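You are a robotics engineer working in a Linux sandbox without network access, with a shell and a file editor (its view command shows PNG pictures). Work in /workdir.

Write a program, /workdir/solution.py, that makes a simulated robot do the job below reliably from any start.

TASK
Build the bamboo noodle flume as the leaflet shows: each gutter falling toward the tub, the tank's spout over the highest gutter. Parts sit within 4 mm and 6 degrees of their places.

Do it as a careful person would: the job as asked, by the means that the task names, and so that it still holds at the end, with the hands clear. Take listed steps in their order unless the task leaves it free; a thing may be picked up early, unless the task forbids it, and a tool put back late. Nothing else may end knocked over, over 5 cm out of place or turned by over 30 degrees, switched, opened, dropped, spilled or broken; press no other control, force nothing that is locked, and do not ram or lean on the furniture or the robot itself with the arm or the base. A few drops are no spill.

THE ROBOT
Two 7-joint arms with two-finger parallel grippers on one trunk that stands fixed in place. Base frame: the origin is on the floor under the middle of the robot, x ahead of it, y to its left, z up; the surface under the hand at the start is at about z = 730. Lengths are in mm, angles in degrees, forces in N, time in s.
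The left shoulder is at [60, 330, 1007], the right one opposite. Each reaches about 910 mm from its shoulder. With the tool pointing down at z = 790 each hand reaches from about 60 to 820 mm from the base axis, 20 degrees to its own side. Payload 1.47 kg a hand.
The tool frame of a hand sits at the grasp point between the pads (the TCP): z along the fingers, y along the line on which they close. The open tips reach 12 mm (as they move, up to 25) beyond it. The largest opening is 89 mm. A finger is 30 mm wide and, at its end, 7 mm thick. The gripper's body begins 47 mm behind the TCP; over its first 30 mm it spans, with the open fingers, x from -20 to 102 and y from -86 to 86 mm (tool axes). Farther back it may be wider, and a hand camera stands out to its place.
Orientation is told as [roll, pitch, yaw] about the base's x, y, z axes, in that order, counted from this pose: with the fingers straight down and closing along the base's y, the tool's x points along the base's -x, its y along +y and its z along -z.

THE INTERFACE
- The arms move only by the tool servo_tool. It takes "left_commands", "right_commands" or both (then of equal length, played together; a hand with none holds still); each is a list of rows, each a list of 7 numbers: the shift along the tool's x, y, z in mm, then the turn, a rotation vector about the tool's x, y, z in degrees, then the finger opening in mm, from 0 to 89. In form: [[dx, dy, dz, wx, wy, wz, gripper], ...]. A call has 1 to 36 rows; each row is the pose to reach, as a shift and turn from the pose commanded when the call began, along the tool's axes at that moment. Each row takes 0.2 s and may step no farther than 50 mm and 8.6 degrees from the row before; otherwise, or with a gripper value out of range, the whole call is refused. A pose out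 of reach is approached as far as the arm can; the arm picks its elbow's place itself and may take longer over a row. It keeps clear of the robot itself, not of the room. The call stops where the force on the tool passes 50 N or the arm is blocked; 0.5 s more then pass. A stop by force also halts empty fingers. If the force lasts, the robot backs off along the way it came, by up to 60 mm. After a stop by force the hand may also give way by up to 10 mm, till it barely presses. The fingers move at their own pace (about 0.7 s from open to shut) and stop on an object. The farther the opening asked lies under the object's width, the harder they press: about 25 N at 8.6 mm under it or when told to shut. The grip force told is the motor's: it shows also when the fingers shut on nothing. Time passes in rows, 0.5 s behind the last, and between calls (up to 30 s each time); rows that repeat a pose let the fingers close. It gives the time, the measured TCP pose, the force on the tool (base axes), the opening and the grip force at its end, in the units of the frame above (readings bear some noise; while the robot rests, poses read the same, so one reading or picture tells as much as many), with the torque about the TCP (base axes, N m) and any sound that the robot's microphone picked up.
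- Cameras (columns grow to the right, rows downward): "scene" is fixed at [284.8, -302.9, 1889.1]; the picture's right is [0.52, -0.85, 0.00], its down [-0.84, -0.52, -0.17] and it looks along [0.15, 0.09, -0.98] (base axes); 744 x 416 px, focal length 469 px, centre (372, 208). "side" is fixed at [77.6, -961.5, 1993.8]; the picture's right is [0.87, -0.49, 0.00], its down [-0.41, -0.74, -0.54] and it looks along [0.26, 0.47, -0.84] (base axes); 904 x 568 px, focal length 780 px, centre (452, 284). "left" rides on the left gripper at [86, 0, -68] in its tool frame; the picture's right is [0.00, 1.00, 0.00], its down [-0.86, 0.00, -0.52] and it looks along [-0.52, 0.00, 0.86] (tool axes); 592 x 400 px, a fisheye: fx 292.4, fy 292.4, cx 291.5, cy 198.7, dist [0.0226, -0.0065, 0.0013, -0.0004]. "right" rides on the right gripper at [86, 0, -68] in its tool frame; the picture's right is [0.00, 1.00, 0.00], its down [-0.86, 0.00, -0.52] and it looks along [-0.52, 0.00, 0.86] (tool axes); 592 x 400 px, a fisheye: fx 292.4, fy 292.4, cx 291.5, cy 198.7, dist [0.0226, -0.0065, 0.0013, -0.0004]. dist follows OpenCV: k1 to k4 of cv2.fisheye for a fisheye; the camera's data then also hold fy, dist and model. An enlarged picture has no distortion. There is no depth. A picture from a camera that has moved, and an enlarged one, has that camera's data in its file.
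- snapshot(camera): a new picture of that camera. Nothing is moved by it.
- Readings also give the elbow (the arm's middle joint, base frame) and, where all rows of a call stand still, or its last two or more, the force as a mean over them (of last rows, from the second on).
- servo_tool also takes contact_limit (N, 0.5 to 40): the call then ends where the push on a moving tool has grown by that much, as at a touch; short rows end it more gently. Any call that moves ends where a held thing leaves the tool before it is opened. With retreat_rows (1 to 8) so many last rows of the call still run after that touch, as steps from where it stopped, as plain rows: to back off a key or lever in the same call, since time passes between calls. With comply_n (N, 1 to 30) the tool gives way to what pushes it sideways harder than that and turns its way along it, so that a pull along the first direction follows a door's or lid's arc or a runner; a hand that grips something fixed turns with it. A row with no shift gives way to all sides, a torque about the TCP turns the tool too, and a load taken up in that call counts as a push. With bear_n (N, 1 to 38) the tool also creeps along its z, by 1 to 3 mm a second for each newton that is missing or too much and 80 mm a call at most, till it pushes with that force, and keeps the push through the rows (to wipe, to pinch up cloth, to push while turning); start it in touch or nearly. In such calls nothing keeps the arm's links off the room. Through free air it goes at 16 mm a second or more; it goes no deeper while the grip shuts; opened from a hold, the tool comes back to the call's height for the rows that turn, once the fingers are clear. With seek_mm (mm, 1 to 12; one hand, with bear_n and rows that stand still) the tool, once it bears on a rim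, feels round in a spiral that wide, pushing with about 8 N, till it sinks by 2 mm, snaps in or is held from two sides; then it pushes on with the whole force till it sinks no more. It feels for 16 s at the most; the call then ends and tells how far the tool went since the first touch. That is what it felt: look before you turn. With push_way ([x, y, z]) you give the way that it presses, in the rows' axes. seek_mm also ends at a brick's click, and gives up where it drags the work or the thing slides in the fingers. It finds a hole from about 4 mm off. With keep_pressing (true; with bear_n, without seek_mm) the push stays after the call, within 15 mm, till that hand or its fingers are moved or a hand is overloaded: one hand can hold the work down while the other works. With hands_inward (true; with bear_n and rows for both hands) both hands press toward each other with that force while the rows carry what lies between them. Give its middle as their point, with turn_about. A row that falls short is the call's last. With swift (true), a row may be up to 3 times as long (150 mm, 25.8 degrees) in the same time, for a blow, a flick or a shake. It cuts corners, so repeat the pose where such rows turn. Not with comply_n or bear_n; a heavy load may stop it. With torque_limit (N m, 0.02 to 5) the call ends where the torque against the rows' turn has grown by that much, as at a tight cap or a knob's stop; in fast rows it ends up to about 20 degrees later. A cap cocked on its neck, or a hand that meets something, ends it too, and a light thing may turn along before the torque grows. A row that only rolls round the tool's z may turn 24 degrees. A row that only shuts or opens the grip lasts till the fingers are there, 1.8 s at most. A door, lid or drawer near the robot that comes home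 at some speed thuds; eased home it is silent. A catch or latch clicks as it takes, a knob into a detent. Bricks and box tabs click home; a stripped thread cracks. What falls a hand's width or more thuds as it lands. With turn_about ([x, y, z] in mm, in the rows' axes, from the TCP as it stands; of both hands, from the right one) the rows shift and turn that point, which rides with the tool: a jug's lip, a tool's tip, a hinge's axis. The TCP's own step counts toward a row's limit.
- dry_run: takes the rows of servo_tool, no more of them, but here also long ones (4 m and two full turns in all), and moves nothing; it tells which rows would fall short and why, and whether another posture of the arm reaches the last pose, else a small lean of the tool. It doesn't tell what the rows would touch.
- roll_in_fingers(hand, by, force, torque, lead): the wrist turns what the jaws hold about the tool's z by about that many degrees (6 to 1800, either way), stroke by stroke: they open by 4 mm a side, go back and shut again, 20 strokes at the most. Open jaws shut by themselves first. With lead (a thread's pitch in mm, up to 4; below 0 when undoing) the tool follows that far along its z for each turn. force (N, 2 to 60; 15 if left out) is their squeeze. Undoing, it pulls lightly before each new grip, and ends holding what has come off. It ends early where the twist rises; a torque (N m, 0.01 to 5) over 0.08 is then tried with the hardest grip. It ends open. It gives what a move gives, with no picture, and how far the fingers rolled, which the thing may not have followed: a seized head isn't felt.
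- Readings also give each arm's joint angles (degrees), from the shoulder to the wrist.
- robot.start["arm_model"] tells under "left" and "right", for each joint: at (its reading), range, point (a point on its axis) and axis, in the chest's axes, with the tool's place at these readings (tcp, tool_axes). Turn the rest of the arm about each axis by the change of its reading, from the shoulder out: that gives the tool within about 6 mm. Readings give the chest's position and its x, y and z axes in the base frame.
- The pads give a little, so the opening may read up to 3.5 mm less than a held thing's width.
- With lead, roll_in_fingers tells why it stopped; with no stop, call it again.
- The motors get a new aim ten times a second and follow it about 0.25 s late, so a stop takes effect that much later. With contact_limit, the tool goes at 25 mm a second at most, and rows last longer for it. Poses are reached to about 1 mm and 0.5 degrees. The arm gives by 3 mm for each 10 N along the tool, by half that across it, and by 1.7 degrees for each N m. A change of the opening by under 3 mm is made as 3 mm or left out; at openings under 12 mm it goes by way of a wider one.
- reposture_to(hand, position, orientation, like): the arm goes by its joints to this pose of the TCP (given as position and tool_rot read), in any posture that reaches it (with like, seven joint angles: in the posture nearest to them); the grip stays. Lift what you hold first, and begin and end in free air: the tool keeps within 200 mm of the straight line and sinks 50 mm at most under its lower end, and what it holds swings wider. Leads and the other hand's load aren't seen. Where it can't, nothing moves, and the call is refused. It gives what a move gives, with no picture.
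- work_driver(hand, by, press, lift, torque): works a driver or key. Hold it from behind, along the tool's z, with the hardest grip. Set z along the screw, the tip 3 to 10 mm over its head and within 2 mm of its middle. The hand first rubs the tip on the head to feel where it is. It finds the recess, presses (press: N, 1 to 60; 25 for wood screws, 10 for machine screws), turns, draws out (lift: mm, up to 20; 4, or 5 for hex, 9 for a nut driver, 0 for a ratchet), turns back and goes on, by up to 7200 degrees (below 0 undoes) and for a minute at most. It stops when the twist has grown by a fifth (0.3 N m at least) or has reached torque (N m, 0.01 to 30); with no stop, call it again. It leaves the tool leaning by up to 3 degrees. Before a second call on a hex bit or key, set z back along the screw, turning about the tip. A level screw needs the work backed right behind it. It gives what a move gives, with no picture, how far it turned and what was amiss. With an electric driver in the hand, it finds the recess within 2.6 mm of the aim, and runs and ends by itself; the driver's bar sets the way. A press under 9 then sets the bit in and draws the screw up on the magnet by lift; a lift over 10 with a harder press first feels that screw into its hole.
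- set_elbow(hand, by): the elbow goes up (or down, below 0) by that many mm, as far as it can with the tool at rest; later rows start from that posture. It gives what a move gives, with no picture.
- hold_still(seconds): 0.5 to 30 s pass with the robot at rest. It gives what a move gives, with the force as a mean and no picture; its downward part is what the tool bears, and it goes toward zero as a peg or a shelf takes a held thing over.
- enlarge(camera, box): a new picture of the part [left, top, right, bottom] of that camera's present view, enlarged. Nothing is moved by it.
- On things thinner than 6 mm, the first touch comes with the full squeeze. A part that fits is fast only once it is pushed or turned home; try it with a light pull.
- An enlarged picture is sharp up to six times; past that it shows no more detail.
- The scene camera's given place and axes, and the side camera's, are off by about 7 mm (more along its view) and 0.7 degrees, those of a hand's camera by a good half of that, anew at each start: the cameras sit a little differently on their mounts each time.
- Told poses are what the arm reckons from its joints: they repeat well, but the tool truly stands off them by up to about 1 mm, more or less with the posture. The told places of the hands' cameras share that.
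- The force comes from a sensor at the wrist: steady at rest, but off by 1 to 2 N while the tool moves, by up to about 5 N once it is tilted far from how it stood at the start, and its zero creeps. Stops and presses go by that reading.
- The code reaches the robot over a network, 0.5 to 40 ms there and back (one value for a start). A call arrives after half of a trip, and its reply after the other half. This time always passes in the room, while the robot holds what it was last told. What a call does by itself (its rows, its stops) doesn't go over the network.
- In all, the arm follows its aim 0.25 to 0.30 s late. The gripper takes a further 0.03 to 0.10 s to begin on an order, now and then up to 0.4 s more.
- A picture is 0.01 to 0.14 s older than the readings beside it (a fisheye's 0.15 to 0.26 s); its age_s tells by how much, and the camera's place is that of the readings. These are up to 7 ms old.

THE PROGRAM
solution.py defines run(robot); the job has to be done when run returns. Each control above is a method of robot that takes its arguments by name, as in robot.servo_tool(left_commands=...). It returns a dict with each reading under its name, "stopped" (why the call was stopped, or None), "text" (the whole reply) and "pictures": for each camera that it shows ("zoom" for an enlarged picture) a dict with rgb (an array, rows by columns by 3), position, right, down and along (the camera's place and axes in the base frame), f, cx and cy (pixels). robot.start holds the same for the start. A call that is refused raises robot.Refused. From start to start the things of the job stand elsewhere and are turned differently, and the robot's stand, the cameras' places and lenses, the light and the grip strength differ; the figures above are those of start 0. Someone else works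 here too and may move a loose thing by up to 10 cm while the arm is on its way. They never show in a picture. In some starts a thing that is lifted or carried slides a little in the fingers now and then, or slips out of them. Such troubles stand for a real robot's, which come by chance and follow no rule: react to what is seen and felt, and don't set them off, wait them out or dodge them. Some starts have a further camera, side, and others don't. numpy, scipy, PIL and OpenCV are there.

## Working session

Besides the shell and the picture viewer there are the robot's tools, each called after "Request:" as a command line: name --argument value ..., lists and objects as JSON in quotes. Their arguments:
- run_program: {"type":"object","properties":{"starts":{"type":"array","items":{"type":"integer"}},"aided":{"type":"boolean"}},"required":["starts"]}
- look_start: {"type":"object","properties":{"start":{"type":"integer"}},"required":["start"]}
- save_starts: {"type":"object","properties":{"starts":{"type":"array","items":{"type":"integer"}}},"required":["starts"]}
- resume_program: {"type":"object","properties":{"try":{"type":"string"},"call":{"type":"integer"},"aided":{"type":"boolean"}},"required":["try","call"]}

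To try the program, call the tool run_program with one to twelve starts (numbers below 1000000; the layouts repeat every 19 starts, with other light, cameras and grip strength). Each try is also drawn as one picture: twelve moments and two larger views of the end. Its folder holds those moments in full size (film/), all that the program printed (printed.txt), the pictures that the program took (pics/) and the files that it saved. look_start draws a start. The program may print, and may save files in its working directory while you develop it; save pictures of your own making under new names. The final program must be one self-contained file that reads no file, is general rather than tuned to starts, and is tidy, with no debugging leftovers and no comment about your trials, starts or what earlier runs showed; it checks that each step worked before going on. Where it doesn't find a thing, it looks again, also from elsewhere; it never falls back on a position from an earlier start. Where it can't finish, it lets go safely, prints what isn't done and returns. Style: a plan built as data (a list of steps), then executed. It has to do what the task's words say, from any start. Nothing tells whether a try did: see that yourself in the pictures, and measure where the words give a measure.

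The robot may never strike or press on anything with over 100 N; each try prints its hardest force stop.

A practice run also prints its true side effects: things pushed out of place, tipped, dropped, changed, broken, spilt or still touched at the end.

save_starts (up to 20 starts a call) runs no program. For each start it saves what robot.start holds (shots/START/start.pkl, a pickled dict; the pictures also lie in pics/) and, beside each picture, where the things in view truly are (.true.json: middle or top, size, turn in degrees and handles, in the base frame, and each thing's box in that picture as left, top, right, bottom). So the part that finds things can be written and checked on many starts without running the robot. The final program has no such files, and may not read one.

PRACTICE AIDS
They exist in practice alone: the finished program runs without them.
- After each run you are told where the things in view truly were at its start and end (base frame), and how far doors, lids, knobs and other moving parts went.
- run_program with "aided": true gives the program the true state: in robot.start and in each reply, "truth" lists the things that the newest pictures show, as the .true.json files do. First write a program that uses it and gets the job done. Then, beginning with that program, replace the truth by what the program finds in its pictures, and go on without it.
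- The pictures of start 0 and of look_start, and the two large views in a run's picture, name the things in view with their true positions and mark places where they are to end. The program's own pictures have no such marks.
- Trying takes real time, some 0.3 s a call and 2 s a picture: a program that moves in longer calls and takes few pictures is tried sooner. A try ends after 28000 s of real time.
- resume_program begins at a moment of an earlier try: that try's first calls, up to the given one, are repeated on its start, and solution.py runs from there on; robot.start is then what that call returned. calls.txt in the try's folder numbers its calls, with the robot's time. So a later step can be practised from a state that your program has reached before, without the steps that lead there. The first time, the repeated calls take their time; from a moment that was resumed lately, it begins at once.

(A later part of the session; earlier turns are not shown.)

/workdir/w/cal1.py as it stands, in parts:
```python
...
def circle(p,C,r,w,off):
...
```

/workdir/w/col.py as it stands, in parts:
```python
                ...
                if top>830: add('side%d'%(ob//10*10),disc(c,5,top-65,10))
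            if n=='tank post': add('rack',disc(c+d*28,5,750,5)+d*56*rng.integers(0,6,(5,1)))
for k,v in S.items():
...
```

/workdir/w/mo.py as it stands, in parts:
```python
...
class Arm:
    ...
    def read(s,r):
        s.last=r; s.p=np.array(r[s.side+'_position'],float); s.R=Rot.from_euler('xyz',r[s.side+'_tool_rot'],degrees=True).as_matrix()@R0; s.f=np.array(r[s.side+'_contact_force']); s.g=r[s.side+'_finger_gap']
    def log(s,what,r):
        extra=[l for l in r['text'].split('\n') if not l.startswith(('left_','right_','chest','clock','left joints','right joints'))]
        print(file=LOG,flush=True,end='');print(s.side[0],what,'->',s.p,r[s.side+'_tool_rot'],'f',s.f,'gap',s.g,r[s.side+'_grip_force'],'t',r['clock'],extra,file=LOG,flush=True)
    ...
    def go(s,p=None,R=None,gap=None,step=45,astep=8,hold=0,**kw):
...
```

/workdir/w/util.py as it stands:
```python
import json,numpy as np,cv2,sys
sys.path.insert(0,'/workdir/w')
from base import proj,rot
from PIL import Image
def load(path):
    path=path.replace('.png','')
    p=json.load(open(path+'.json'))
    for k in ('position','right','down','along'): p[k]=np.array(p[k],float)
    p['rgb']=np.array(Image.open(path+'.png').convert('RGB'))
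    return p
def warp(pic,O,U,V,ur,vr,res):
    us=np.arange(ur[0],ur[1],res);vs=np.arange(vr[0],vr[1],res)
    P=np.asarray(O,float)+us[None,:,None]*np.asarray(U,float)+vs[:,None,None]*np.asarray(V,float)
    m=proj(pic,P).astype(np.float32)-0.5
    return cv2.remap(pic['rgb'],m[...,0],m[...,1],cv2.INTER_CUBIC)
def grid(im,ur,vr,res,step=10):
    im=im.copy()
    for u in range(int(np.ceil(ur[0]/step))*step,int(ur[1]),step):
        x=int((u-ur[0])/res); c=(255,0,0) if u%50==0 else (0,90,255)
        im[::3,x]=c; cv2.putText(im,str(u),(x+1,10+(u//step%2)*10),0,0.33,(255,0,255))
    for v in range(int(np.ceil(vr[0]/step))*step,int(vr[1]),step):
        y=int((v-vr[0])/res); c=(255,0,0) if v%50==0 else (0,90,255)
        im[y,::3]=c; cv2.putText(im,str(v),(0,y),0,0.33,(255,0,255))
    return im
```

View /workdir/w/m1.png

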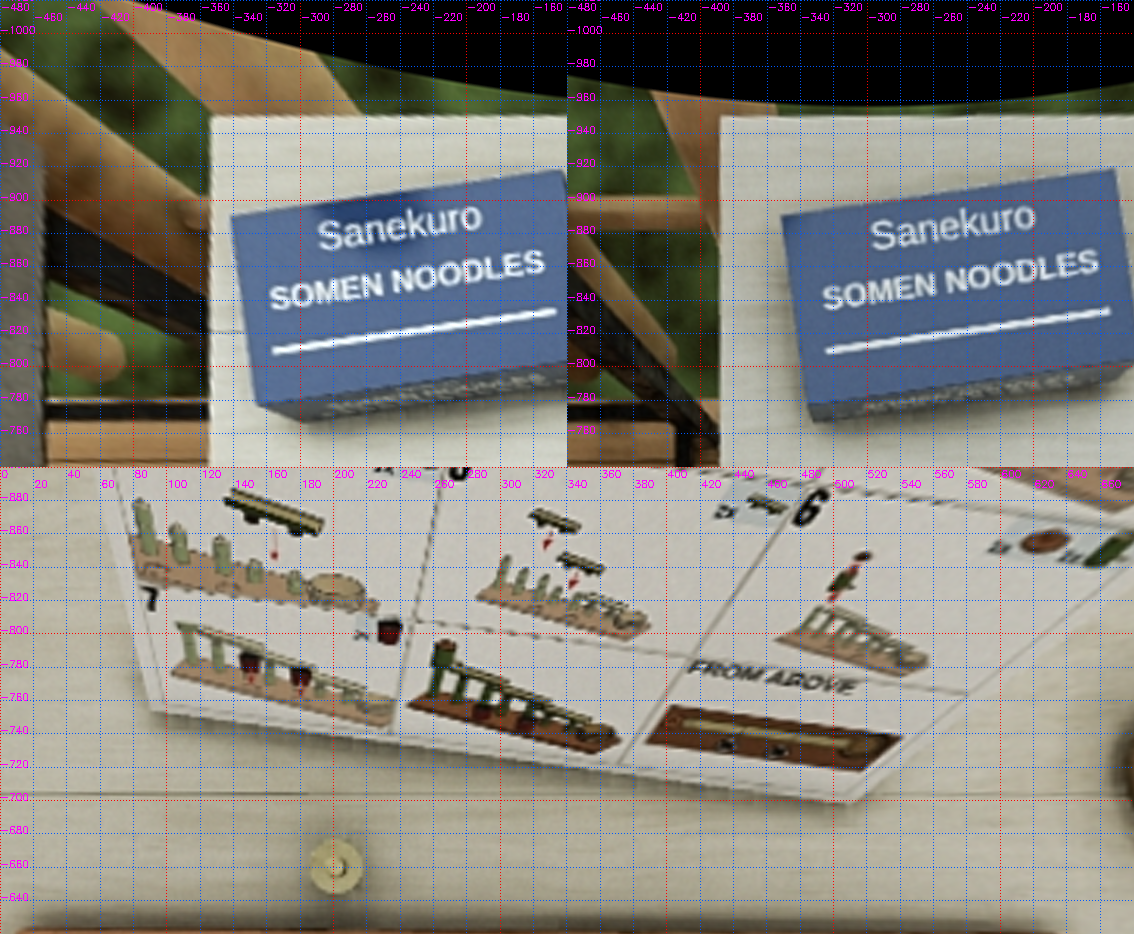

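```bash
mkdir -p /workdir/src && cd /workdir && cat > src/1_shapes.py <<'E'
"""Builds the bamboo noodle flume that the leaflet shows.

The hand cameras survey the table and are calibrated on the holes of the board. The parts are
then put in place one by one in the leaflet's order (see STEPS). Each part is looked at right
before it is taken, again in the fingers over its place, and once more after it has been let go.
Lengths are in mm, angles in degrees, and places in the robot's base frame unless said otherwise.
"""
import copy
from collections import namedtuple

import cv2
import numpy as np
from scipy.ndimage import gaussian_filter1d
from scipy.spatial.transform import Rotation

TABLE = 730.0
WORK_LO, WORK_HI = np.array([170.0, -1000.0]), np.array([1060.0, 620.0])
EX, EY, EZ = np.eye(3)


# ---------------------------------------------------------------------------------------------
# Geometry
# ---------------------------------------------------------------------------------------------

def turn(vector):
    return Rotation.from_rotvec(np.asarray(vector, float), degrees=True).as_matrix()


def spin(angle):
    return turn(angle * EZ)


def unit(v):
    v = np.asarray(v, float)
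    return v / (np.linalg.norm(v, axis=-1, keepdims=True) + 1e-12)


def wrap(angle):
    return (angle + 180.0) % 360.0 - 180.0


def bearing(v):
    return float(np.degrees(np.arctan2(v[1], v[0])))


def angle_between(a, b):
    return float(np.degrees(np.arccos(np.clip(unit(a) @ unit(b), -1, 1))))


def spaced(a, b, step):
    """Points from a to b, no farther apart than step."""
    a, b = np.asarray(a, float), np.asarray(b, float)
    return np.linspace(a, b, int(np.ceil(np.linalg.norm(b - a) / step)) + 1)


def lattice(lo, hi, step):
    axes = [spaced(a, b, step) for a, b in zip(lo, hi)]
    return np.stack(np.meshgrid(*axes, indexing="ij"), -1).reshape(-1, len(axes))


def box_skin(lo, hi, step):
    points = lattice(lo, hi, step)
    return points[(np.isclose(points, lo) | np.isclose(points, hi)).any(1)]


def rays(count, start=0.0, sweep=360.0):
    a = np.radians(start + sweep * (np.arange(count) + 0.5) / count)
    return np.stack([np.cos(a), np.sin(a), 0 * a], -1)


def ring(radius, z, count=12):
    return radius * rays(count) + z * EZ


class Pose:
    def __init__(self, p=(0, 0, 0), R=np.eye(3)):
        self.p, self.R = np.array(p, float), np.array(R, float)

    def __mul__(self, other):
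        return Pose(self.out(other.p), self.R @ other.R)

    def inverse(self):
        return Pose(-self.p @ self.R, self.R.T)

    def out(self, points):
        return np.asarray(points) @ self.R.T + self.p

    def into(self, points):
        return (np.asarray(points) - self.p) @ self.R

    def shifted(self, by):
        return Pose(self.p + by, self.R)

    def at_height(self, z):
        return Pose([*self.p[:2], z], self.R)

    def turned(self, R, about):
        return Pose(about + R @ (self.p - about), R @ self.R)


# ---------------------------------------------------------------------------------------------
# The things of the job
# ---------------------------------------------------------------------------------------------

class Shape:
    """A kind of thing in its own frame: the origin is under its middle, z is up.

    cloud: points of its surface; edges: rows of point, tangent and the normals of the two faces
    that meet there; cones: round walls, whose outline depends on the viewer; marks: groups of
    points that have (weight above 0) or lack (below 0) some colours, to find the thing by.
    """

    def __init__(self, name, period=0):
        self.name, self.period = name, period       # period: the turn that repeats its looks
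        self.cloud, self.edges = np.zeros((0, 3)), np.zeros((0, 4, 3))
        self.cones, self.marks = [], []

    @property
    def height(self):
        return self.cloud[:, 2].max()

    @property
    def radius(self):
        return np.hypot(*self.cloud[:, :2].T).max()

    def add_surface(self, points):
        self.cloud = np.vstack([self.cloud, points])

    def add_edge(self, *columns):
        self.edges = np.vstack([self.edges, np.stack(np.broadcast_arrays(*columns), 1)])

    def add_line(self, a, b, face, other_face, step=4):
        self.add_edge(spaced(a, b, step)[1:-1], unit(np.subtract(b, a)), face, other_face)

    def add_hole(self, x, y, z, radius):
        out = rays(int(12 + radius))
        self.add_edge(radius * out + [x, y, z], np.cross(EZ, out), EZ, EZ)

    def add_lathe(self, profile, rims=(), walls=(), frame=Pose()):
        """A body of revolution; the (radius, z) profile runs from the bottom up its outside."""
        profile = np.array(profile, float)
        slopes = unit(np.diff(profile, axis=0))
        for a, b in zip(profile, profile[1:]):
            for r, z in spaced(a, b, 1.4):
                self.add_surface(frame.out(ring(r, z, int(4.5 * r) + 1)))
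        for i in rims:
            r, z = profile[i]
            out = rays(int(14 + 1.4 * r))
            faces = [dz * out - dr * EZ for dr, dz in slopes[i - 1:i + 1]]
            self.add_edge(frame.out(r * out + z * EZ),
                          *[v @ frame.R.T for v in (np.cross(EZ, out), *faces)])
        self.cones += [(frame, *profile[i], *profile[i + 1]) for i in walls]

    def add_block(self, length, width, height):
        x, y = length / 2, width / 2
        self.add_surface(lattice([-x, -y, height], [x, y, height], 1.4))
        corners = np.array([[-x, -y, height], [x, -y, height], [x, y, height], [-x, y, height]])
        for a, b in zip(corners, np.roll(corners, -1, 0)):
            self.add_line(a, b, EZ, EZ, step=8)

    def add_mark(self, colours, weight, *points):
        self.marks.append((tuple(colours.split()), weight, np.vstack(points)))

    def outline(self, eye):
        """The edge points that face an eye, and their tangents."""
        sight = unit(eye - self.edges[:, 0])
        facing = np.einsum("nfk,nk->nf", self.edges[:, 2:], sight).max(1) > 0.12
        points, tangents = [self.edges[facing, 0]], [self.edges[facing, 1]]
        for frame, r0, z0, r1, z1 in self.cones:
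            seen_from = frame.into(eye)
            cosine = (r0 + (r1 - r0) / (z1 - z0) * (seen_from[2] - z0)) / np.hypot(*seen_from[:2])
            if abs(cosine) < 0.85:
                for side in (-1, 1):
                    out = spin(bearing(seen_from) + side * np.degrees(np.arccos(cosine)))[:, 0]
                    a, b = frame.out([r0 * out + z0 * EZ, r1 * out + z1 * EZ])
                    points.append(spaced(a, b, 3)[1:-1])
                    tangents.append(np.broadcast_to(unit(b - a), points[-1].shape))
        return np.vstack(points), np.vstack(tangents)


BOARD_TOP, HOLE_FLOOR, PEG = 20.0, 7.0, 10.5
FLUME_Y, CUP_Y = 23.8, -43.2
POST_XS = (159.0, 79.0, 19.0, -61.0, -121.0, -201.0, -275.3)       # from the tub to the tank
TUB_X, CUP_XS = 240.0, (49.0, -91.0)
GUTTER_FRAME = Pose([0, 0, 38.8], turn(3.5 * EY))                  # the trough's axis; x falls


def make_post(name, length):
    shape, cap = Shape(name), length - PEG
    shape.add_lathe([(0, 0), (13.9, 0), (13.9, cap), (6, cap), (4.2, length), (0, length)],
                    rims=(1, 2), walls=(1,))
    shape.add_mark("pale", 0.7, ring(7, cap + 3, 8))
    shape.add_mark("pale", -0.7, ring(22, cap + 3))
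    shape.add_mark("pale green", 0.5, spaced([0, 0, 22], [0, 0, cap - 8], 8))
    shape.add_mark("pale green", -0.5, [0, 0, length + 16], [0, 0, length + 24])
    return shape


def make_gutter():
    shape, frame, half = Shape("gutter", 180), GUTTER_FRAME, 79.5
    arc = rays(44, 180, 180)[:, [2, 0, 1]]
    for x in spaced(-half, half, 1.4):
        shape.add_surface(frame.out(np.vstack([22 * arc, 18 * arc]) + x * EX))
    for x in (-40, 40):
        shape.add_lathe([(0, 0), (10.5, 0), (10.5, 15)], frame=Pose(x * EX))
    along, arc = frame.R[:, 0], arc[1::3]
    for side in (-1, 1):
        shape.add_line(*frame.out([[-half, 22 * side, 0], [half, 22 * side, 0]]), EZ, EZ, step=3)
        for radius, facing in ((22, 1), (18, -1)):
            shape.add_edge(frame.out(radius * arc + side * half * EX),
                           np.cross(EX, arc) @ frame.R.T, side * along, facing * arc @ frame.R.T)
    shape.add_mark("pale", 1, lattice([-72, -10, 36], [72, 10, 36], 20))
    shape.add_mark("pale", -0.6, lattice([-66, -32, 36], [66, 32, 36], 64))
    shape.add_mark("pale", -0.4, [-90, 0, 36], [90, 0, 36])
    return shape


def make_tank():
    shape = Shape("tank", 360)
    shape.add_lathe([(0, 0), (27, 0), (27, 80), (22.5, 80), (22.5, 20), (0, 20)],
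                    rims=(1, 2, 3), walls=(1,))
    shape.add_lathe([(0, 0), (5, 0), (5, 31), (0, 31)], rims=(2,), walls=(1,),
                    frame=Pose([27, 0, 30], turn(108 * EY)))
    shape.add_mark("olive dark", 0.7, ring(14, 80))
    shape.add_mark("olive dark", -0.7, ring(34, 80))
    shape.add_mark("pale green", 0.3, ring(25, 80), ring(25, 64))
    shape.add_mark("pale green", 0.3, spaced([36, 0, 27], [54, 0, 22], 6))
    shape.add_mark("pale green", -0.3, [[46, y, 24] for y in (-14, 14)])
    return shape


def make_lid():
    shape = Shape("lid")
    shape.add_lathe([(0, 0), (21, 0), (21, 6), (28, 6), (28, 12.5), (8.3, 12.5), (8.3, 27), (0, 27)],
                    rims=(3, 4, 6))
    shape.add_mark("wood", 1, ring(20, 14), ring(8, 14, 4))
    shape.add_mark("wood", -1, ring(37, 14))
    return shape


def make_vessel(name, foot, rim, height, wall, floor, inside):
    shape = Shape(name)
    shape.add_lathe([(0, 0), (foot, 0), (rim, height), (rim - wall, height), (foot - wall, floor),
                     (0, floor)], rims=(1, 2, 3), walls=(1,))
    shape.add_mark(inside, 1, ring(rim - 11, height, 16), ring(rim / 3, height, 6))
    shape.add_mark(inside, -1, ring(rim + 8, height, 16))
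    return shape


def make_cup():
    shape = make_vessel("cup", 22, 27.8, 55, 2.8, 4, "dark")
    shape.add_mark("red", 0.6, ring(26, 55), ring(25, 40))
    return shape


def make_board():
    shape = Shape("board", 360)
    shape.add_block(610, 160, BOARD_TOP)
    for x, y, radius in ([(x, FLUME_Y, 14.3) for x in POST_XS] + [(TUB_X, FLUME_Y, 47.4)]
                         + [(x, CUP_Y, 24.3) for x in CUP_XS]):
        shape.add_hole(x, y, BOARD_TOP, radius)
    shape.add_mark("wood", 0.6, lattice([-295, -70, 20], [295, 70, 20], 150))
    shape.add_mark("wood", -0.6, lattice([-280, -90, 20], [280, 90, 20], 190),
                   lattice([-315, -50, 20], [315, 50, 20], [630][0]))
    shape.add_mark("wood", -0.4, [[x, FLUME_Y, 20] for x in POST_XS])
    shape.add_mark("wood", 0.4, [[x, -FLUME_Y + 10, 20] for x in POST_XS])
    return shape


def make_rack():
    shape = Shape("rack", 180)
    shape.add_block(390, 46, 20)
    shape.add_mark("dark", 1, lattice([-188, -16, 20], [188, 16, 20], 33))
    shape.add_mark("dark", -0.6, lattice([-180, -33, 20], [180, 33, 20], 66))
    shape.add_mark("dark", -0.4, [-205, 0, 20], [205, 0, 20])
    return shape


def make_carton():
    shape = Shape("carton", 180)
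    shape.add_block(200, 116, 40)
    shape.add_mark("blue", 1, lattice([-92, -50, 40], [92, 50, 40], 50))
    shape.add_mark("blue", -1, box_skin([-110, -68], [110, 68], 50) @ np.eye(2, 3) + 40 * EZ)
    return shape


def make_leaflet():
    """A card that leans back along x; it is found by the pictures in its lowest row."""
    shape, face = Shape("leaflet", 360), Pose(R=turn(29.5 * EY))
    shape.add_surface(face.out(lattice([0, -212, 0], [0, 212, 305], 1.4)))
    shape.add_surface(lattice([150, -212, 250], [200, 212, 250], 1.4))

    def printed(y0, z0, y1, z1):
        return face.out(spaced([0, y0, z0], [0, y1, z1], 12))

    ink = "wood dark red olive green straw"
    shape.add_mark(ink, 1, printed(-190, 36, -80, 36), printed(-190, 56, -80, 56),
                   printed(-40, 25, 50, 40))
    shape.add_mark(ink, -1, printed(-190, 18, -80, 18), printed(-190, 72, -80, 72),
                   printed(-208, 30, -208, 60), printed(-65, 50, -40, 70), printed(0, 10, 60, 15))
    return shape


SHAPES = {shape.name: shape for shape in (
    make_board(), make_rack(), make_leaflet(), make_carton(),
    make_vessel("tub", 44, 54.5, 37.5, 4, 5, "birch"),
    make_vessel("basket", 33, 48.5, 43, 3, 3, "straw"),
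    make_cup(), make_lid(), make_tank(), make_gutter(),
    make_post("tank post", 160), make_post("long post", 128),
    make_post("medium post", 96), make_post("short post", 64))}


class Thing:
    def __init__(self, kind, pose):
        self.kind, self.shape, self.pose = kind, SHAPES[kind], pose
        self.drawn = None

    @property
    def middle(self):
        return self.pose.out(self.shape.height / 2 * EZ)

    def cells(self):
        """The cells of the relief that the thing covers, and its height in each."""
        if self.drawn is None or self.drawn[0] is not self.pose:
            points = self.pose.out(self.shape.cloud)
            points = points[np.argsort(-points[:, 2])]
            cells, first = np.unique(Relief.cell(points), return_index=True)
            self.drawn = self.pose, cells, points[first, 2].astype(np.float32)
        return self.drawn[1:]


class Relief:
    """The height of the highest thing over each spot of the table."""

    STEP, LO, SIZE = 2.0, np.array([-100.0, -1200.0]), (700, 1050)

    def __init__(self, things):
        self.top = np.full(self.SIZE[0] * self.SIZE[1], TABLE, np.float32)
        for thing in things:
            cells, heights = thing.cells()
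            self.top[cells] = np.maximum(self.top[cells], heights)
        self.widened = {0: self.top}

    @classmethod
    def cell(cls, points):
        i = np.clip((points[..., :2] - cls.LO) / cls.STEP, 0, np.subtract(cls.SIZE, 1)).astype(int)
        return i[..., 0] * cls.SIZE[1] + i[..., 1]

    def under(self, points, margin=0):
        """The highest height within the margin around each point."""
        if margin not in self.widened:
            size = 2 * int(margin / self.STEP) + 1
            disc = cv2.getStructuringElement(cv2.MORPH_ELLIPSE, (size, size))
            self.widened[margin] = cv2.dilate(self.top.reshape(self.SIZE), disc).ravel()
        return self.widened[margin][self.cell(points)]

    def hides(self, points, eye):
        lengths = np.arange(2.0, 330.0, 3.0)[:, None, None]
        on_the_way = points + lengths * unit(eye - points)
        near = lengths[..., 0] < np.linalg.norm(eye - points, axis=1)
        return (near & (self.under(on_the_way) > on_the_way[..., 2] + 1)).any(0)


# ---------------------------------------------------------------------------------------------
# The gripper, in the tool's frame
# ---------------------------------------------------------------------------------------------

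def tip_length(gap):
    return float(np.interp(gap, [0, 28, 45, 60, 89], [24.5, 24, 22.3, 20, 12]))


def finger_parts(gap):
    """Points on the pads, the fingers' backs and the links that carry them."""
    tip, y = tip_length(gap), gap / 2
    elbow = np.array([np.interp(gap, [5, 28, 60, 89], v)
                      for v in ([0, 0, 0, 0], [55, 65, 77, 86], [-41, -47, -57, -70])])
    knuckle = np.array([0, y + 15, tip - 44])
    one_side = (box_skin([-15, y, tip - 38], [15, y + 7, tip], 7.5),
                box_skin([-9, y + 7, tip - 48], [9, y + 15, tip - 8], 9),
                np.vstack([spaced(a + x * EX, b + x * EX, 7) for x in (-1, 0, 1) for a, b, x in (
                    (knuckle, elbow, 8 * x), (elbow, np.array([0, 45, -95]), 8 * x),
                    (knuckle - 12 * EY, np.array([0, 20, -65]), 14 * x))]))
    return [part * [1, side, 1] for side in (-1, 1) for part in one_side]


GRIPPER_BODY = np.vstack([
    box_skin([-22, -53, -78], [30, 53, -48], 11), box_skin([-38, -53, -160], [38, 53, -78], 14),
    box_skin([72, -15, -102], [110, 15, -62], 10), box_skin([37, -15, -130], [85, 15, -102], 14),
    box_skin([-57, -25, -124], [-30, 25, -78], 14),
    *[ring(46, z, 16) for z in range(-290, -150, 20)]])
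E
cat > src/2_vision.py <<'E'


# ---------------------------------------------------------------------------------------------
# Seeing
# ---------------------------------------------------------------------------------------------

# Colours as logarithms relative to the table top: (brightness, red - green, green - blue),
# then the spread of each.
COLOURS = {
    "table": ((-0.15, 0.00, -0.01), (0.40, 0.03, 0.055)),
    "wood": ((-0.55, 0.35, 0.29), (0.30, 0.06, 0.06)),
    "pale": ((-0.30, 0.03, 0.26), (0.25, 0.035, 0.07)),
    "green": ((-1.00, -0.20, 0.62), (0.35, 0.09, 0.20)),
    "olive": ((-1.55, 0.06, 0.33), (0.40, 0.05, 0.10)),
    "dark": ((-2.00, 0.10, 0.02), (0.60, 0.13, 0.12)),
    "red": ((-1.30, 0.80, 0.10), (0.50, 0.22, 0.10)),
    "straw": ((-0.85, 0.25, 0.52), (0.30, 0.05, 0.08)),
    "birch": ((-0.25, 0.13, 0.20), (0.25, 0.035, 0.05)),
    "blue": ((-0.70, -0.30, -0.45), (0.50, 0.18, 0.20)),
}


class View:
    """One picture of a hand camera. The mount, shared by all its views, corrects its place."""

    def __init__(self, picture, tool, gap, mount, held=None):
        self.picture, self.mount = picture, mount
        self.told = Pose(picture["position"],
                         np.transpose([picture[k] for k in ("right", "down", "along")]))
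        rgb = cv2.GaussianBlur(np.asarray(picture["rgb"], np.float32), (0, 0), 0.8)
        light = rgb.mean(2, keepdims=True) + 40
        self.slopes = [cv2.Sobel(rgb, -1, *d, ksize=3) / (8 * light) for d in ((1, 0), (0, 1))]
        self.free = self.unmasked(rgb.shape[:2], [tool.out(p) for p in finger_parts(gap)])
        self.colours = self.classify(rgb)
        self.held = held

    @property
    def camera(self):
        return self.told * Pose(self.mount[:3], turn(self.mount[3:]))

    def project(self, points):
        q, pic = self.camera.into(points), self.picture
        r = np.hypot(q[..., 0], q[..., 1]) + 1e-9
        a = np.arctan2(r, q[..., 2])
        stretch = a * np.polyval([*pic["dist"][::-1], 1.0], a * a) / r
        return (q[..., :2] * stretch[..., None] * [pic["f"], pic["fy"]]
                + [pic["cx"] - 0.5, pic["cy"] - 0.5])

    def unmasked(self, size, bodies):
        """The pixels that show neither the gripper nor the lens's dark corners."""
        free = np.zeros(size, np.uint8)
        cv2.circle(free, (size[1] // 2, size[0] // 2), 325, 1, -1)
        free[:2] = free[-36:] = free[:, :2] = free[:, -2:] = 0
        for points in bodies:
            hull = cv2.convexHull(np.rint(self.project(points)).astype(np.int32))
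            cv2.fillConvexPoly(free, hull, 0)
        return cv2.erode(free, np.ones((9, 9), np.uint8)).astype(bool)

    def pixels(self, points):
        """The flat pixel index of each point, and whether the picture shows that pixel."""
        height, width = self.free.shape
        u, v = np.moveaxis(np.rint(self.project(points)).astype(int), -1, 0)
        index = v.clip(0, height - 1) * width + u.clip(0, width - 1)
        return index, self.free.ravel()[index]

    def classify(self, rgb):
        logs = np.log(rgb + 10).reshape(-1, 3)
        tints = logs @ np.array([[1 / 3, 1, 0], [1 / 3, -1, 1], [1 / 3, 0, -1]], np.float32)
        index, shown = self.pixels(lattice([250, -900, TABLE], [950, 500, TABLE], 10))
        top = tints[np.unique(index[shown])]
        if len(top) < 100:
            top = tints[self.free.ravel()]
        top = top[top[:, 0] > np.percentile(top[:, 0], 90) - 0.5]
        white = np.array([np.median(top[:, 0]), 0.02, 0.10])
        for width in (0.16, 0.08, 0.05):
            near = np.linalg.norm(top[:, 1:] - white[1:], axis=1) < width
            white = np.median(top[near], 0) if near.sum() > 20 else white
        tints -= white.astype(np.float32)
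        odds = np.stack([np.exp(-0.5 * (((tints - mean) / spread) ** 2).sum(1)) / np.prod(spread)
                         for mean, spread in np.float32(list(COLOURS.values()))], -1)
        return odds / (odds.sum(1, keepdims=True) + 1.0)


class Field:
    """The colours that several views see on level planes over a patch of the table."""

    STEP, LAYER, PAD = 4.0, 8.0, 82

    def __init__(self, views, lo, hi):
        self.views, self.lo = views, np.asarray(lo, float)
        axes = [np.arange(a, b, self.STEP) for a, b in zip(lo, hi)]
        self.spots = np.stack(np.meshgrid(*axes, indexing="ij"), -1)
        self.layers, self.planes = {}, {}

    def layer(self, level):
        if level not in self.layers:
            points = np.insert(self.spots, 2, TABLE + level * self.LAYER, -1)
            total = np.zeros((*points.shape[:2], len(COLOURS)), np.float32)
            weights = np.full(points.shape[:2], 1e-9, np.float32)
            for view in self.views:
                distance = np.linalg.norm(points - view.camera.p, axis=-1)
                near = distance < 700
                index, shown = view.pixels(points[near])
                weight = np.float32(shown * (300 / distance[near].clip(200)) ** 4)
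                total[near] += view.colours[index] * weight[:, None]
                weights[near] += weight
            self.layers[level] = total / weights[..., None]
        return self.layers[level]

    def plane(self, colours, z):
        key = colours, round(z / self.LAYER)
        if key not in self.planes:
            channels = [list(COLOURS).index(c) for c in colours]
            self.planes[key] = np.pad(self.layer(key[1])[..., channels].sum(-1), self.PAD)
        return self.planes[key]

    def score(self, shape, stance):
        """For each spot, how well the shape's marks match if it stands there in that stance."""
        rows, columns = self.spots.shape[:2]
        total = np.zeros((rows, columns), np.float32)
        for colours, weight, points in shape.marks:
            for x, y, z in stance.out(points):
                i, j = self.PAD + round(x / self.STEP), self.PAD + round(y / self.STEP)
                total += weight / len(points) * self.plane(colours, z)[i:i + rows, j:j + columns]
        return total

    def search(self, kind, stances, count):
        """The best few poses for a thing of that kind, as (score, pose), the best first."""
        shape = SHAPES[kind]
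        best = np.full(self.spots.shape[:2], -np.inf, np.float32)
        which = np.zeros(best.shape, int)
        for k, stance in enumerate(stances):
            score = self.score(shape, stance)
            which[score > best] = k
            best = np.maximum(best, score)
        found = []
        for _ in range(count):
            at = np.unravel_index(best.argmax(), best.shape)
            found.append((best[at], stances[which[at]].shifted([*self.spots[at], TABLE])))
            best[np.linalg.norm(self.spots - self.spots[at], axis=-1) < 24] = -np.inf
        return found


def upright_stances(shape):
    step = np.clip(np.degrees(8 / shape.radius), 2, 10)
    return [Pose(R=spin(a)) for a in np.arange(0, shape.period or 1, step)]


class Trace:
    """How strong an edge a view shows at each offset across each point of a thing's outline."""

    def __init__(self, view, thing, relief, reach):
        eye, pose = view.camera.p, thing.pose
        points, tangents = thing.shape.outline(pose.into(eye))
        points, tangents = pose.out(points), tangents @ pose.R.T
        keep = view.pixels(points)[1] & (np.linalg.norm(points - eye, axis=1) < 560)
        keep &= np.linalg.norm(np.cross(unit(points - eye), tangents), axis=1) > 0.2
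        keep[keep] = ~relief.hides(points[keep], eye)
        self.points, tangents = points[keep], tangents[keep]
        self.across = unit(np.cross(self.points - eye, tangents))
        self.offsets = np.linspace(-reach, reach, 49)
        self.response, self.sigma = np.zeros((0, 49)), np.zeros(0)
        if keep.any():
            at = view.project(self.points)
            normal = unit(view.project(self.points + tangents) - at)[:, ::-1] * [1, -1]
            scale = ((view.project(self.points + self.across) - at) * normal).sum(1)
            where = np.float32(at[:, None] + (normal * scale[:, None])[:, None] * self.offsets[:, None])
            change = sum(cv2.remap(slope, where, None, cv2.INTER_CUBIC) * normal[:, k, None, None]
                         for k, slope in enumerate(view.slopes))
            grey = change.mean(-1, keepdims=True)
            self.response = np.linalg.norm(grey + 2.5 * (change - grey), axis=-1)
            self.sigma = np.hypot(0.15, 0.3 / scale)

    def rates(self, about):
        """How far each point moves across the outline for a shift (mm) and a turn (degrees)."""
        return np.hstack([self.across, np.radians(np.cross(self.points - about, self.across))])

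    def edges(self, expected, width):
        """The offset of the edge near the expected one at each point, and the weight it merits."""
        r, step = self.response, self.offsets[1] - self.offsets[0]
        width = np.maximum(width, 3 * self.sigma)[:, None]
        peak = (r[:, 1:-1] >= r[:, :-2]) & (r[:, 1:-1] > r[:, 2:])
        miss = (self.offsets[1:-1] - np.reshape(expected, (-1, 1))) / width
        merit = peak * r[:, 1:-1] * np.exp(-0.5 * miss ** 2)
        k, rows = merit.argmax(1) + 1, np.arange(len(r))
        before, at, after = r[rows, k - 1], r[rows, k], r[rows, k + 1]
        fraction = np.clip(0.5 * (before - after) / (before - 2 * at + after - 1e-9), -0.5, 0.5)
        return self.offsets[k] + step * fraction, np.clip(merit.max(1) / 0.04 - 0.3, 0, 1)


def best_motion(traces, rates):
    """Tries motions with each component in -1..1; returns that which lays most points on edges."""
    response = np.vstack([t.response for t in traces])
    response = response / (response + 0.05)
    offsets, rng = traces[0].offsets, np.random.default_rng(0)
    rows, leaders = np.arange(len(response)), np.zeros((1, rates.shape[1]))
    for spread, blur in ((1, 2.5), (0.35, 1.5), (0.12, 0.7), (0.04, 0.5)):
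        smooth = gaussian_filter1d(response, blur, axis=1)
        smooth[:, [0, -1]] = 0
        trials = leaders[rng.integers(len(leaders), size=900)]
        trials = np.vstack([leaders, trials + rng.uniform(-spread, spread, trials.shape)])
        k = np.rint((trials @ rates.T - offsets[0]) / (offsets[1] - offsets[0])).astype(int)
        leaders = trials[np.argsort(-smooth[rows, k.clip(0, len(offsets) - 1)].sum(1))[:10]]
    return leaders[0]


def robust_solve(rates, offsets, weights, sigma, start, stiffness):
    """Least squares that gives little weight to far-off offsets and is drawn lightly to zero."""
    x = start
    for _ in range(6):
        w = weights / sigma ** 2 / (1 + ((rates @ x - offsets) / (2 * sigma)) ** 2)
        x = np.linalg.solve(rates.T * w @ rates + np.diag(stiffness + 0 * x), rates.T @ (w * offsets))
    return x


def motions(shifts=(), turns=()):
    """The ways that a fit may move a thing: shifts (mm) and turns (degrees) at their largest."""
    return np.array([[*v, 0, 0, 0] for v in shifts] + [[0, 0, 0, *v] for v in turns], float)


def sliding(shape, reach=7.0):
    """The motions of a thing that stands on the table."""
    swing = min(10.0, np.degrees(reach / shape.radius))
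    return motions([reach * EX, reach * EY], [swing * EZ] if shape.period else [])


def fit(thing, views, relief, ways, reach=10.0, about=None):
    """Moves the thing so that its outline lies on the pictures' edges.

    Returns the share of the outline that then has an edge (0 if too little of it is in sight).
    """
    about = thing.middle if about is None else about
    for stage, width in enumerate((1.2, 0.7, 0.5)):
        traces = [Trace(view, thing, relief, 3.5 if stage else reach) for view in views]
        traces = [t for t in traces if len(t.points)]
        if sum(len(t.points) for t in traces) < 14:
            return 0.0
        parts = [t.rates(about) @ ways.T for t in traces]
        rates, sigma = np.vstack(parts), np.concatenate([t.sigma for t in traces])
        x = np.zeros(len(ways)) if stage else best_motion(traces, rates)
        offsets, weights = np.hstack([t.edges(part @ x, width) for t, part in zip(traces, parts)])
        x = robust_solve(rates, offsets, weights, sigma, x, 4.0)
        thing.pose = thing.pose.turned(turn(x @ ways[:, 3:]), about).shifted(x @ ways[:, :3])
    on_edge = weights * (np.abs(rates @ x - offsets) < 0.3 + 2.5 * sigma)
    return float(np.average(on_edge, weights=1 / sigma))


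def calibrate(board, views, mounts, relief):
    """Finds the cameras' mounts together with the board's pose from the board's outline."""
    ways = motions([EX, EY], [EZ])
    for stage, width in enumerate((1.5, 1.2, 0.7, 0.5)):
        blocks, found, sigmas = [], [], []
        for view in views:
            trace = Trace(view, board, relief, 16.0 if stage == 0 else 4.0)
            if len(trace.points) < 80:
                continue
            expected = 0.0
            if stage == 0:
                loose = trace.rates(trace.points.mean(0)) @ motions(9 * np.eye(3), [EZ]).T
                expected = loose @ best_motion([trace], loose)
            by_mount = -trace.rates(view.camera.p) @ np.kron(np.eye(2), view.camera.R)
            blocks.append(np.hstack([trace.rates(board.middle) @ ways.T]
                                    + [by_mount * (view.mount is m) for m in mounts]))
            found.append(trace.edges(expected, width))
            sigmas.append(trace.sigma * (3 if stage == 0 else 1))
        if not blocks:
            return
        rates, (offsets, weights) = np.vstack(blocks), np.hstack(found)
        stiffness = np.array([0.01] * 3 + [1, 1, 1, 30, 30, 30] * len(mounts))
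        x = np.linalg.solve(rates.T * weights @ rates + np.diag(stiffness), rates.T @ (weights * offsets))
        x = robust_solve(rates, offsets, weights, np.concatenate(sigmas), x, stiffness)
        board.pose = board.pose.turned(spin(x[2]), board.middle).shifted([x[0], x[1], 0])
        for mount, change in zip(mounts, x[3:].reshape(-1, 6)):
            mount += change
E
cat > w/dev.py <<'E'
import sys,glob,json,time,re
sys.path.insert(0,'/workdir/w')
import numpy as np, cv2
from PIL import Image
from util import load
np.set_printoptions(precision=2,suppress=True,linewidth=200)
for f in sorted(glob.glob('/workdir/src/[1-9]_*.py')): exec(compile(open(f).read(),f,'exec'))
CAMT=Pose([86,0,-68],np.array([[0,1,0],[-0.8563,0,-0.5165],[-0.5165,0,0.8563]]).T)
def mkview(f,mount,gap=89):
    p=load(f); cam=Pose(p['position'],np.transpose([p[k] for k in ('right','down','along')]))
    v=View(p,cam*CAMT.inverse(),gap,mount); v.file=f; return v
def runviews(run):
    fs=[f for f in sorted(glob.glob(f'{run}/pics/*.png')) if '/000' not in f and 'zoom' not in f]
    M=[np.zeros(6),np.zeros(6)]
    return [mkview(f,M[int('left' in f)]) for f in fs],M
PAL=np.array([[200,200,200],[220,120,40],[255,255,0],[0,200,0],[110,110,0],[20,20,20],[255,0,0],[255,0,255],[0,255,255],[0,0,255]])
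def classimg(v):
    im=(v.colours@PAL+(1-v.colours.sum(1,keepdims=True))*255).reshape(400,592,3); im[~v.free]*=0.5; return im.astype(np.uint8)
def overlay(v,things,s=2,relief=None):
    im=cv2.resize(v.picture['rgb'],None,fx=s,fy=s,interpolation=cv2.INTER_CUBIC)
    for t in things:
        tr=Trace(v,t,Relief([o for o in things if o is not t]) if relief is None else relief,3)
        P=tr.points if len(t.shape.edges) else t.pose.out(np.vstack([m[2] for m in t.shape.marks]))
        for u in (v.project(P)+.5)*s-.5:
            cv2.circle(im,(int(u[0]*16),int(u[1]*16)),10,(255,0,255),-1,cv2.LINE_AA,4)
    return im
def crop(v,things,t,s=4,size=400,relief=None):
    im=overlay(v,things,s,relief); u=((v.project(t.middle)+.5)*s).astype(int)
    im=np.pad(im,((size,size),(size,size),(0,0))); u=np.clip(u,0,[592*s,400*s])+size
    return im[u[1]-size//2:u[1]+size//2,u[0]-size//2:u[0]+size//2]
def sheet(ims,cols,out='/workdir/w/m1.png'):
    ims=list(ims)+[np.zeros_like(ims[0])]*(-len(ims)%cols)
    Image.fromarray(np.vstack([np.hstack(ims[i:i+cols]) for i in range(0,len(ims),cols)])).save(out)
E
cat > w/t1.py <<'E'
from dev import *
t=time.time();ims=[]
for run,k in (('009_start3',0),('009_start9',1),('009_start10',11),('009_start12',4),('009_start17',7),('009_start18',12)):
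    V,M=runviews('runs/'+run); ims.append(classimg(V[k]))
print(time.time()-t)
sheet(ims,3)
E
python3 w/t1.py
```

```text
10.209314346313477
```

View /workdir/w/m1.png

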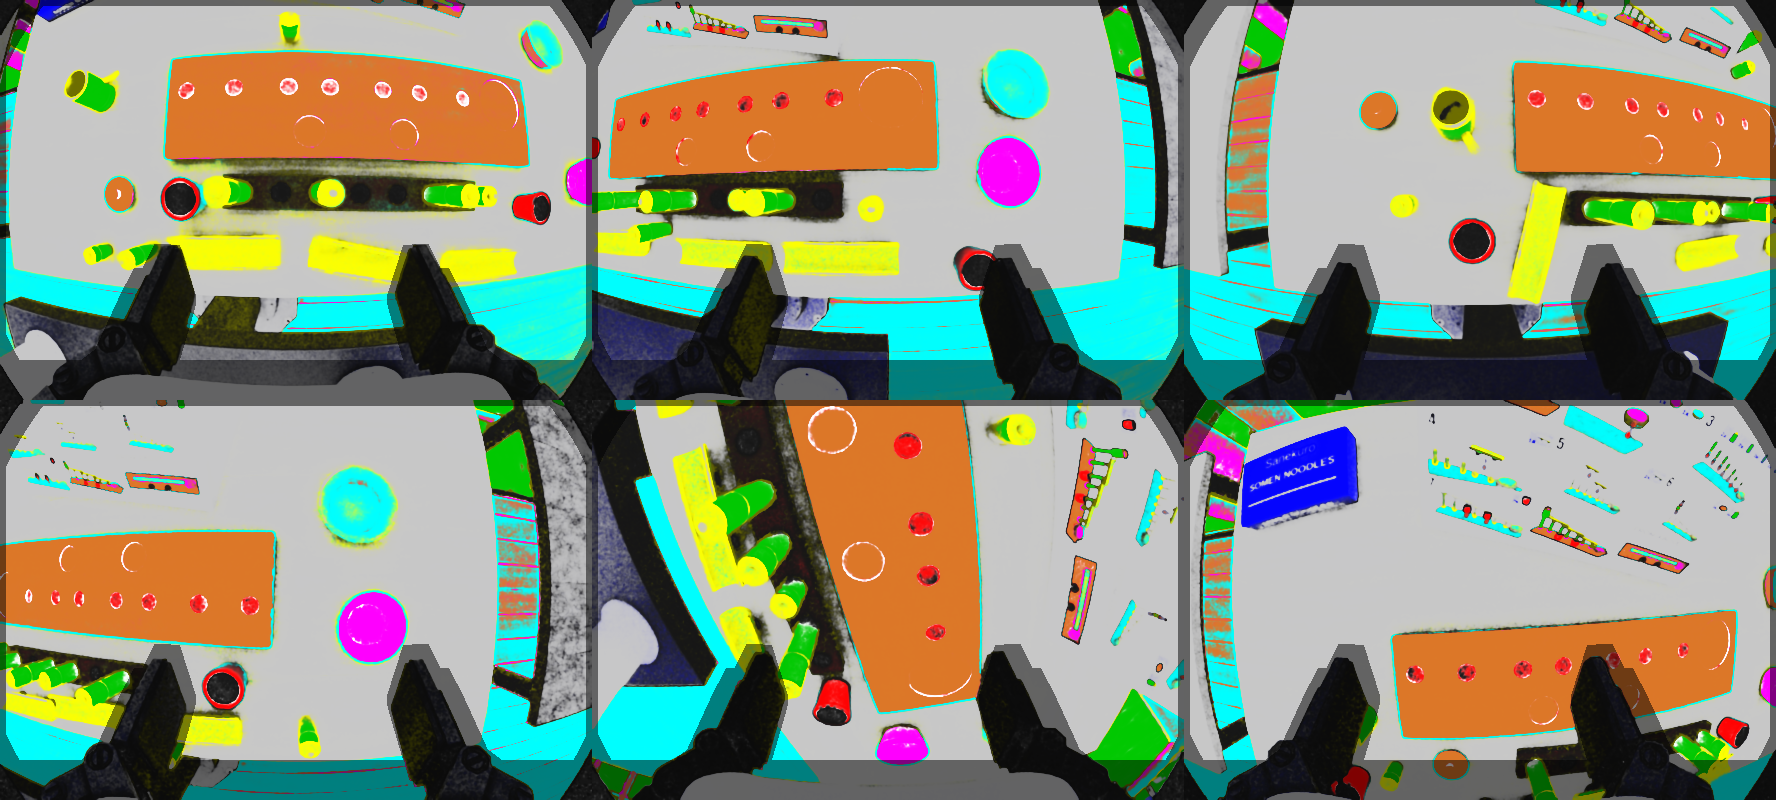

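```bash
cd /workdir && cat > w/t2.py <<'E'
from dev import *
NAMES={'flume board':'board','bamboo gutter':'gutter','bamboo tank':'tank','tank lid':'lid','noodle tub':'tub','straining basket':'basket','dipping cup':'cup'}
def truths(run):
    out=[]
    for t in json.load(open(run+'/truth.json')):
        k=NAMES.get(t['name'],t['name']); c=np.array(t['centre'],float); c[2]=t['foot_top_z'][0]
        if k=='tank': c-=15*spin(t['yaw'])[:,0]
        out.append(Thing(k,Pose(c,spin(t['yaw']))))
    return out
if __name__=='__main__':
  for run in sys.argv[1:]:
    run=glob.glob('runs/00[79]_start'+run)[0]
    V,M=runviews(run); T=truths(run); t0=time.time()
    S=[v for v in V if v.told.p[2]>1100]
    F=Field(S,WORK_LO,WORK_HI)
    r=F.search('board',upright_stances(SHAPES['board']),2)
    b=Thing('board',r[0][1]); tb=[t for t in T if t.kind=='board'][0]
    print(run,'board',[round(float(x[0]),2) for x in r],b.pose.p-tb.pose.p,wrap(bearing(b.pose.R[:,0])-bearing(tb.pose.R[:,0])),round(time.time()-t0,1))
    calibrate(b,V,M,Relief([]))
    print(' cal',M[0],M[1],b.pose.p-tb.pose.p,round(wrap(bearing(b.pose.R[:,0])-bearing(tb.pose.R[:,0])),2),round(time.time()-t0,1))
    F=Field(S,WORK_LO,WORK_HI)
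    for k in list(SHAPES)[1:]:
        r=F.search(k,upright_stances(SHAPES[k]),4 if k=='gutter' or 'post' in k else 3 if k=='cup' else 2)
        s=''
        for sc,p in r:
            d=[(np.linalg.norm((t.pose.p-p.p)[:2]),t.kind) for t in T if t.kind!='board']
            d,n=min(d)
            s+=f' {sc:.2f}'+(f'*{d:.0f}' if n==k and d<15 else f'({n[:6]})' if d<15 else '')
            if k in('leaflet','rack','carton'): s+=f'[{p.p[0]:.0f},{p.p[1]:.0f},{bearing(p.R[:,0]):.0f}]'
        print('  ',k,s,end=';')
    print(round(time.time()-t0,1))
E
python3 w/t2.py 0 3 9 10 12 & python3 w/t2.py 2 11 15 17 18 > /tmp/o2; wait; cat /tmp/o2
```

```text
runs/007_start0 board [0.99, 0.63] [-3.  2.  0.] -2.842170943040401e-14 0.4
 cal [ 0.69 -0.51  2.91 -0.03 -0.06 -0.11] [ 0.14 -3.18  0.89 -0.35 -0.03 -0.22] [-0.15  0.11  0.  ] 0.09 1.4
   rack  0.41[194,-256,89] 0.41[194,-72,91];   leaflet  0.80[718,-132,0] 0.69[206,236,178];   carton  0.86[858,288,99] 0.69[862,260,99];   tub  0.88*4 0.67;   basket  0.97*4 0.44;   cup  1.29 1.27*0 0.63;   lid  0.96*4 0.68;   tank  1.07*5 0.72;   gutter  0.81*1 0.77*2 0.75*3 0.61;   tank post  0.78 0.74(long p) 0.67*8 0.61(long p);   long post  1.05*1 0.71*6 0.57(medium) 0.54(medium);   medium post  0.92*4 0.79*4 0.60(short ) 0.56;   short post  0.76*4 0.61*1 0.52 0.52;4.3
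runs/009_start3 board [0.88, 0.63] [0. 4. 0.] -2.842170943040401e-14 0.4
 cal [-0.45  2.58 -3.06 -0.21 -0.37  0.05] [  3.21  -4.83 -16.89   0.03  -0.18  -0.07] [-0.08 -0.06  0.  ] -0.22 1.1
   rack  0.42[410,-332,89] 0.41[406,-204,91];   leaflet  0.85[722,-304,-8] 0.83[970,-980,-94];   carton  0.88[858,240,99] 0.72[862,212,99];   tub  0.82*4 0.65;   basket  0.94*4 0.43;   cup  1.24 1.11*4 0.56;   lid  0.92*4 0.67;   tank  1.05*3 0.96;   gutter  0.83*5 0.80*5 0.77*3 0.62;   tank post  0.71 0.69(medium) 0.65(medium) 0.62(long p);   long post  1.02*1 0.71*1 0.70 0.67(medium);   medium post  0.80*6 0.77*2 0.68(short ) 0.64;   short post  0.89*0 0.81*3 0.64 0.60;3.5
runs/009_start9 board [0.95, 0.64] [ 0. -5.  0.] -2.842170943040401e-14 0.5
 cal [ 3.87 -2.35  0.39 -0.61 -0.2  -0.34] [-0.19 -2.88  7.18  0.37  0.05  0.11] [-0.24 -1.08  0.  ] 0.4 1.2
   rack  0.46[182,-96,84] 0.43[186,-120,84];   leaflet  0.80[666,-180,-12] 0.74[970,-672,2];   carton  0.86[858,340,99] 0.73[862,316,99];   tub  0.94*3 0.60;   basket  0.97*6 0.48;   cup  1.24*2 1.21 0.58;   lid  0.96*5 0.67;   tank  1.09*2 0.77;   gutter  0.90*3 0.86*4 0.81*3 0.61;   tank post  0.89(long p) 0.81(medium) 0.75*2 0.71(medium);   long post  0.97*4 0.71(medium) 0.69*4 0.55(gutter);   medium post  1.09*3 0.65(short ) 0.62 0.57;   short post  0.84*6 0.76*2 0.59 0.58;3.5
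runs/009_start10 board [0.97, 0.65] [ 1. -5.  0.] 1.0000000000000284 0.4
 cal [-0.85  1.22  2.76 -0.04 -0.48 -0.12] [-1.62 -2.27  6.81  0.17  0.24 -0.02] [-0.57 -0.25  0.  ] -0.48 1.0
   rack  0.48(medium)[394,-280,89] 0.46[182,176,96];   leaflet  0.79[970,-980,-94] 0.73[674,-228,-4];   carton  0.84[858,240,99] 0.69[866,208,99];   tub  0.94*4 0.69;   basket  0.97*5 0.44;   cup  1.27*2 1.16 0.61;   lid  0.95*2 0.70;   tank  1.10*3 0.94;   gutter  0.88*4 0.85*7 0.83*8 0.63;   tank post  0.72(long p) 0.68*6 0.61 0.61;   long post  0.95*2 0.78 0.75 0.74*6;   medium post  0.92*5 0.67*4 0.64 0.64;   short post  0.97*2 0.88*4 0.67 0.65;3.3
runs/009_start12 board [0.95, 0.66] [ 2. -6.  0.] 2.0 0.4
 cal [ 1.5  -1.55  1.59 -0.01 -0.02 -0.3 ] [ 0.36 -0.25  9.08  0.19 -0.24  0.1 ] [ 1.53 -1.29  0.  ] 0.47 1.0
   rack  0.50[538,-96,89] 0.47(medium)[538,-68,89];   leaflet  0.89[838,-120,-10] 0.76[834,-144,-10];   carton  0.63[962,436,75] 0.54[974,476,67];   tub  0.86*4 0.62;   basket  0.96*3 0.45;   cup  1.30*1 1.17 0.74;   lid  0.94*7 0.67;   tank  1.07*4 0.74;   gutter  0.82*4 0.76*2 0.73*4 0.60;   tank post  0.78*1 0.73(long p) 0.71(long p) 0.62;   long post  0.80*4 0.67 0.66*4 0.61(medium);   medium post  0.95*4 0.80*5 0.65 0.56(short );   short post  0.87*3 0.84*2 0.66(tank) 0.57;3.2
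runs/007_start2 board [0.95, 0.63] [5. 8. 0.] -2.842170943040401e-14 0.4
 cal [ 2.37 -4.34  7.55 -0.26  0.08 -0.35] [ 3.47  0.8  -1.91 -0.47 -0.11  0.43] [0.17 0.12 0.  ] -0.04 1.3
   rack  0.52[498,-204,91] 0.49[498,-236,91];   leaflet  0.90[838,-144,-18] 0.74[202,244,180];   carton  0.59[950,340,95] 0.51[950,304,95];   tub  0.92*4 0.51;   basket  0.97*6 0.51;   cup  1.24*1 1.14 0.63;   lid  0.94*4 0.64;   tank  1.13*4 0.80;   gutter  0.87*5 0.85*5 0.79*5 0.64;   tank post  0.96*2 0.71(long p) 0.66 0.66(long p);   long post  0.92*2 0.90*4 0.62(medium) 0.60;   medium post  0.88*4 0.73*2 0.68 0.57;   short post  0.93*4 0.82*4 0.66(tank) 0.51;4.2
runs/009_start11 board [0.95, 0.62] [-3.  0.  0.] -2.842170943040401e-14 0.5
 cal [ 2.43  1.19  3.07  0.2  -0.07 -0.58] [-1.83 -0.1   4.91 -0.01 -0.29 -0.19] [-0.14  0.12  0.  ] 0.08 1.0
   rack  0.35[182,-92,84] 0.34[182,-132,84];   leaflet  0.80[698,-220,-12] 0.74[978,352,0];   carton  0.87[858,340,99] 0.71[862,316,99];   tub  0.92*3 0.59;   basket  0.96*9 0.47;   cup  1.28*3 1.24 0.60;   lid  0.96*3 0.73;   tank  1.06*2 0.73;   gutter  0.86*4 0.83*6 0.82*5 0.63;   tank post  0.75(long p) 0.71*1 0.65(long p) 0.58;   long post  0.83*3 0.71(medium) 0.68*1 0.60(gutter);   medium post  1.01*1 0.81*5 0.60 0.58;   short post  0.83*3 0.77 0.74*3 0.61;3.3
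runs/009_start15 board [0.97, 0.66] [1. 4. 0.] -2.842170943040401e-14 0.4
 cal [-0.89 -2.68 -2.51 -0.68 -0.19 -0.3 ] [ 4.9  -2.24  0.71 -0.19 -0.14 -0.01] [-0.45  0.33  0.  ] 0.13 1.0
   rack  0.51[506,-296,89] 0.49[506,-328,89];   leaflet  0.94[806,-192,-4] 0.74[1014,-980,-94];   carton  0.71[958,244,103] 0.58[954,212,103];   tub  0.81*2 0.51;   basket  0.98*6 0.45;   cup  1.31*2 1.20 0.55;   lid  0.96*2 0.67;   tank  1.07*4 0.94;   gutter  0.88*1 0.86*4 0.83*2 0.64;   tank post  0.82*4 0.74(long p) 0.71(long p) 0.64;   long post  0.77*5 0.63*6 0.58(medium) 0.57;   medium post  0.86*2 0.82*4 0.63 0.55(short );   short post  0.91*4 0.76*4 0.55 0.51;3.4
runs/009_start17 board [0.88, 0.56] [-4.  1.  0.] -1.0 0.4
 cal [  2.4   -0.78 -11.67   0.21  -0.03   0.62] [-1.07  8.37  3.98  0.08  0.04  0.11] [-2.94  1.65  0.  ] -0.32 1.0
   rack  0.49[198,-4,89] 0.45[182,-80,84];   leaflet  0.89[714,-240,0] 0.69[714,-264,0];   carton  0.88[854,296,99] 0.72[858,272,99];   tub  0.95*8 0.65;   basket  0.97*8 0.45;   cup  1.21*2 1.19 0.65;   lid  0.95*1 0.67;   tank  1.09*2 0.75;   gutter  0.82*6 0.81*3 0.79*9 0.60;   tank post  0.80*6 0.71(long p) 0.61(long p) 0.59;   long post  0.80*3 0.72*6 0.61 0.55;   medium post  0.90*7 0.62(short ) 0.61 0.59*3;   short post  0.91*2 0.62*6 0.55 0.55;3.3
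runs/009_start18 board [0.98, 0.66] [0. 3. 0.] -1.0 0.4
 cal [ 4.76  0.21  6.37  0.3  -0.4  -0.18] [ 3.34 -1.93 -0.78 -0.    0.14  0.32] [-0.41  0.33  0.  ] -0.45 1.2
   rack  0.47[402,-184,91] 0.45[182,168,96];   leaflet  0.79[730,-84,-12] 0.75[974,-684,2];   carton  0.86[858,340,99] 0.70[862,316,99];   tub  0.94*3 0.59;   basket  0.97*3 0.44;   cup  1.26*2 1.23 0.60;   lid  0.92*1 0.67;   tank  1.09*4 0.74;   gutter  0.89*3 0.88*1 0.87*4 0.63;   tank post  0.98(long p) 0.83*4 0.63 0.60;   long post  0.86*3 0.68*1 0.61 0.60(medium);   medium post  0.91*3 0.73*3 0.72(short ) 0.66;   short post  1.03*4 0.71*5 0.63 0.61;3.4
```

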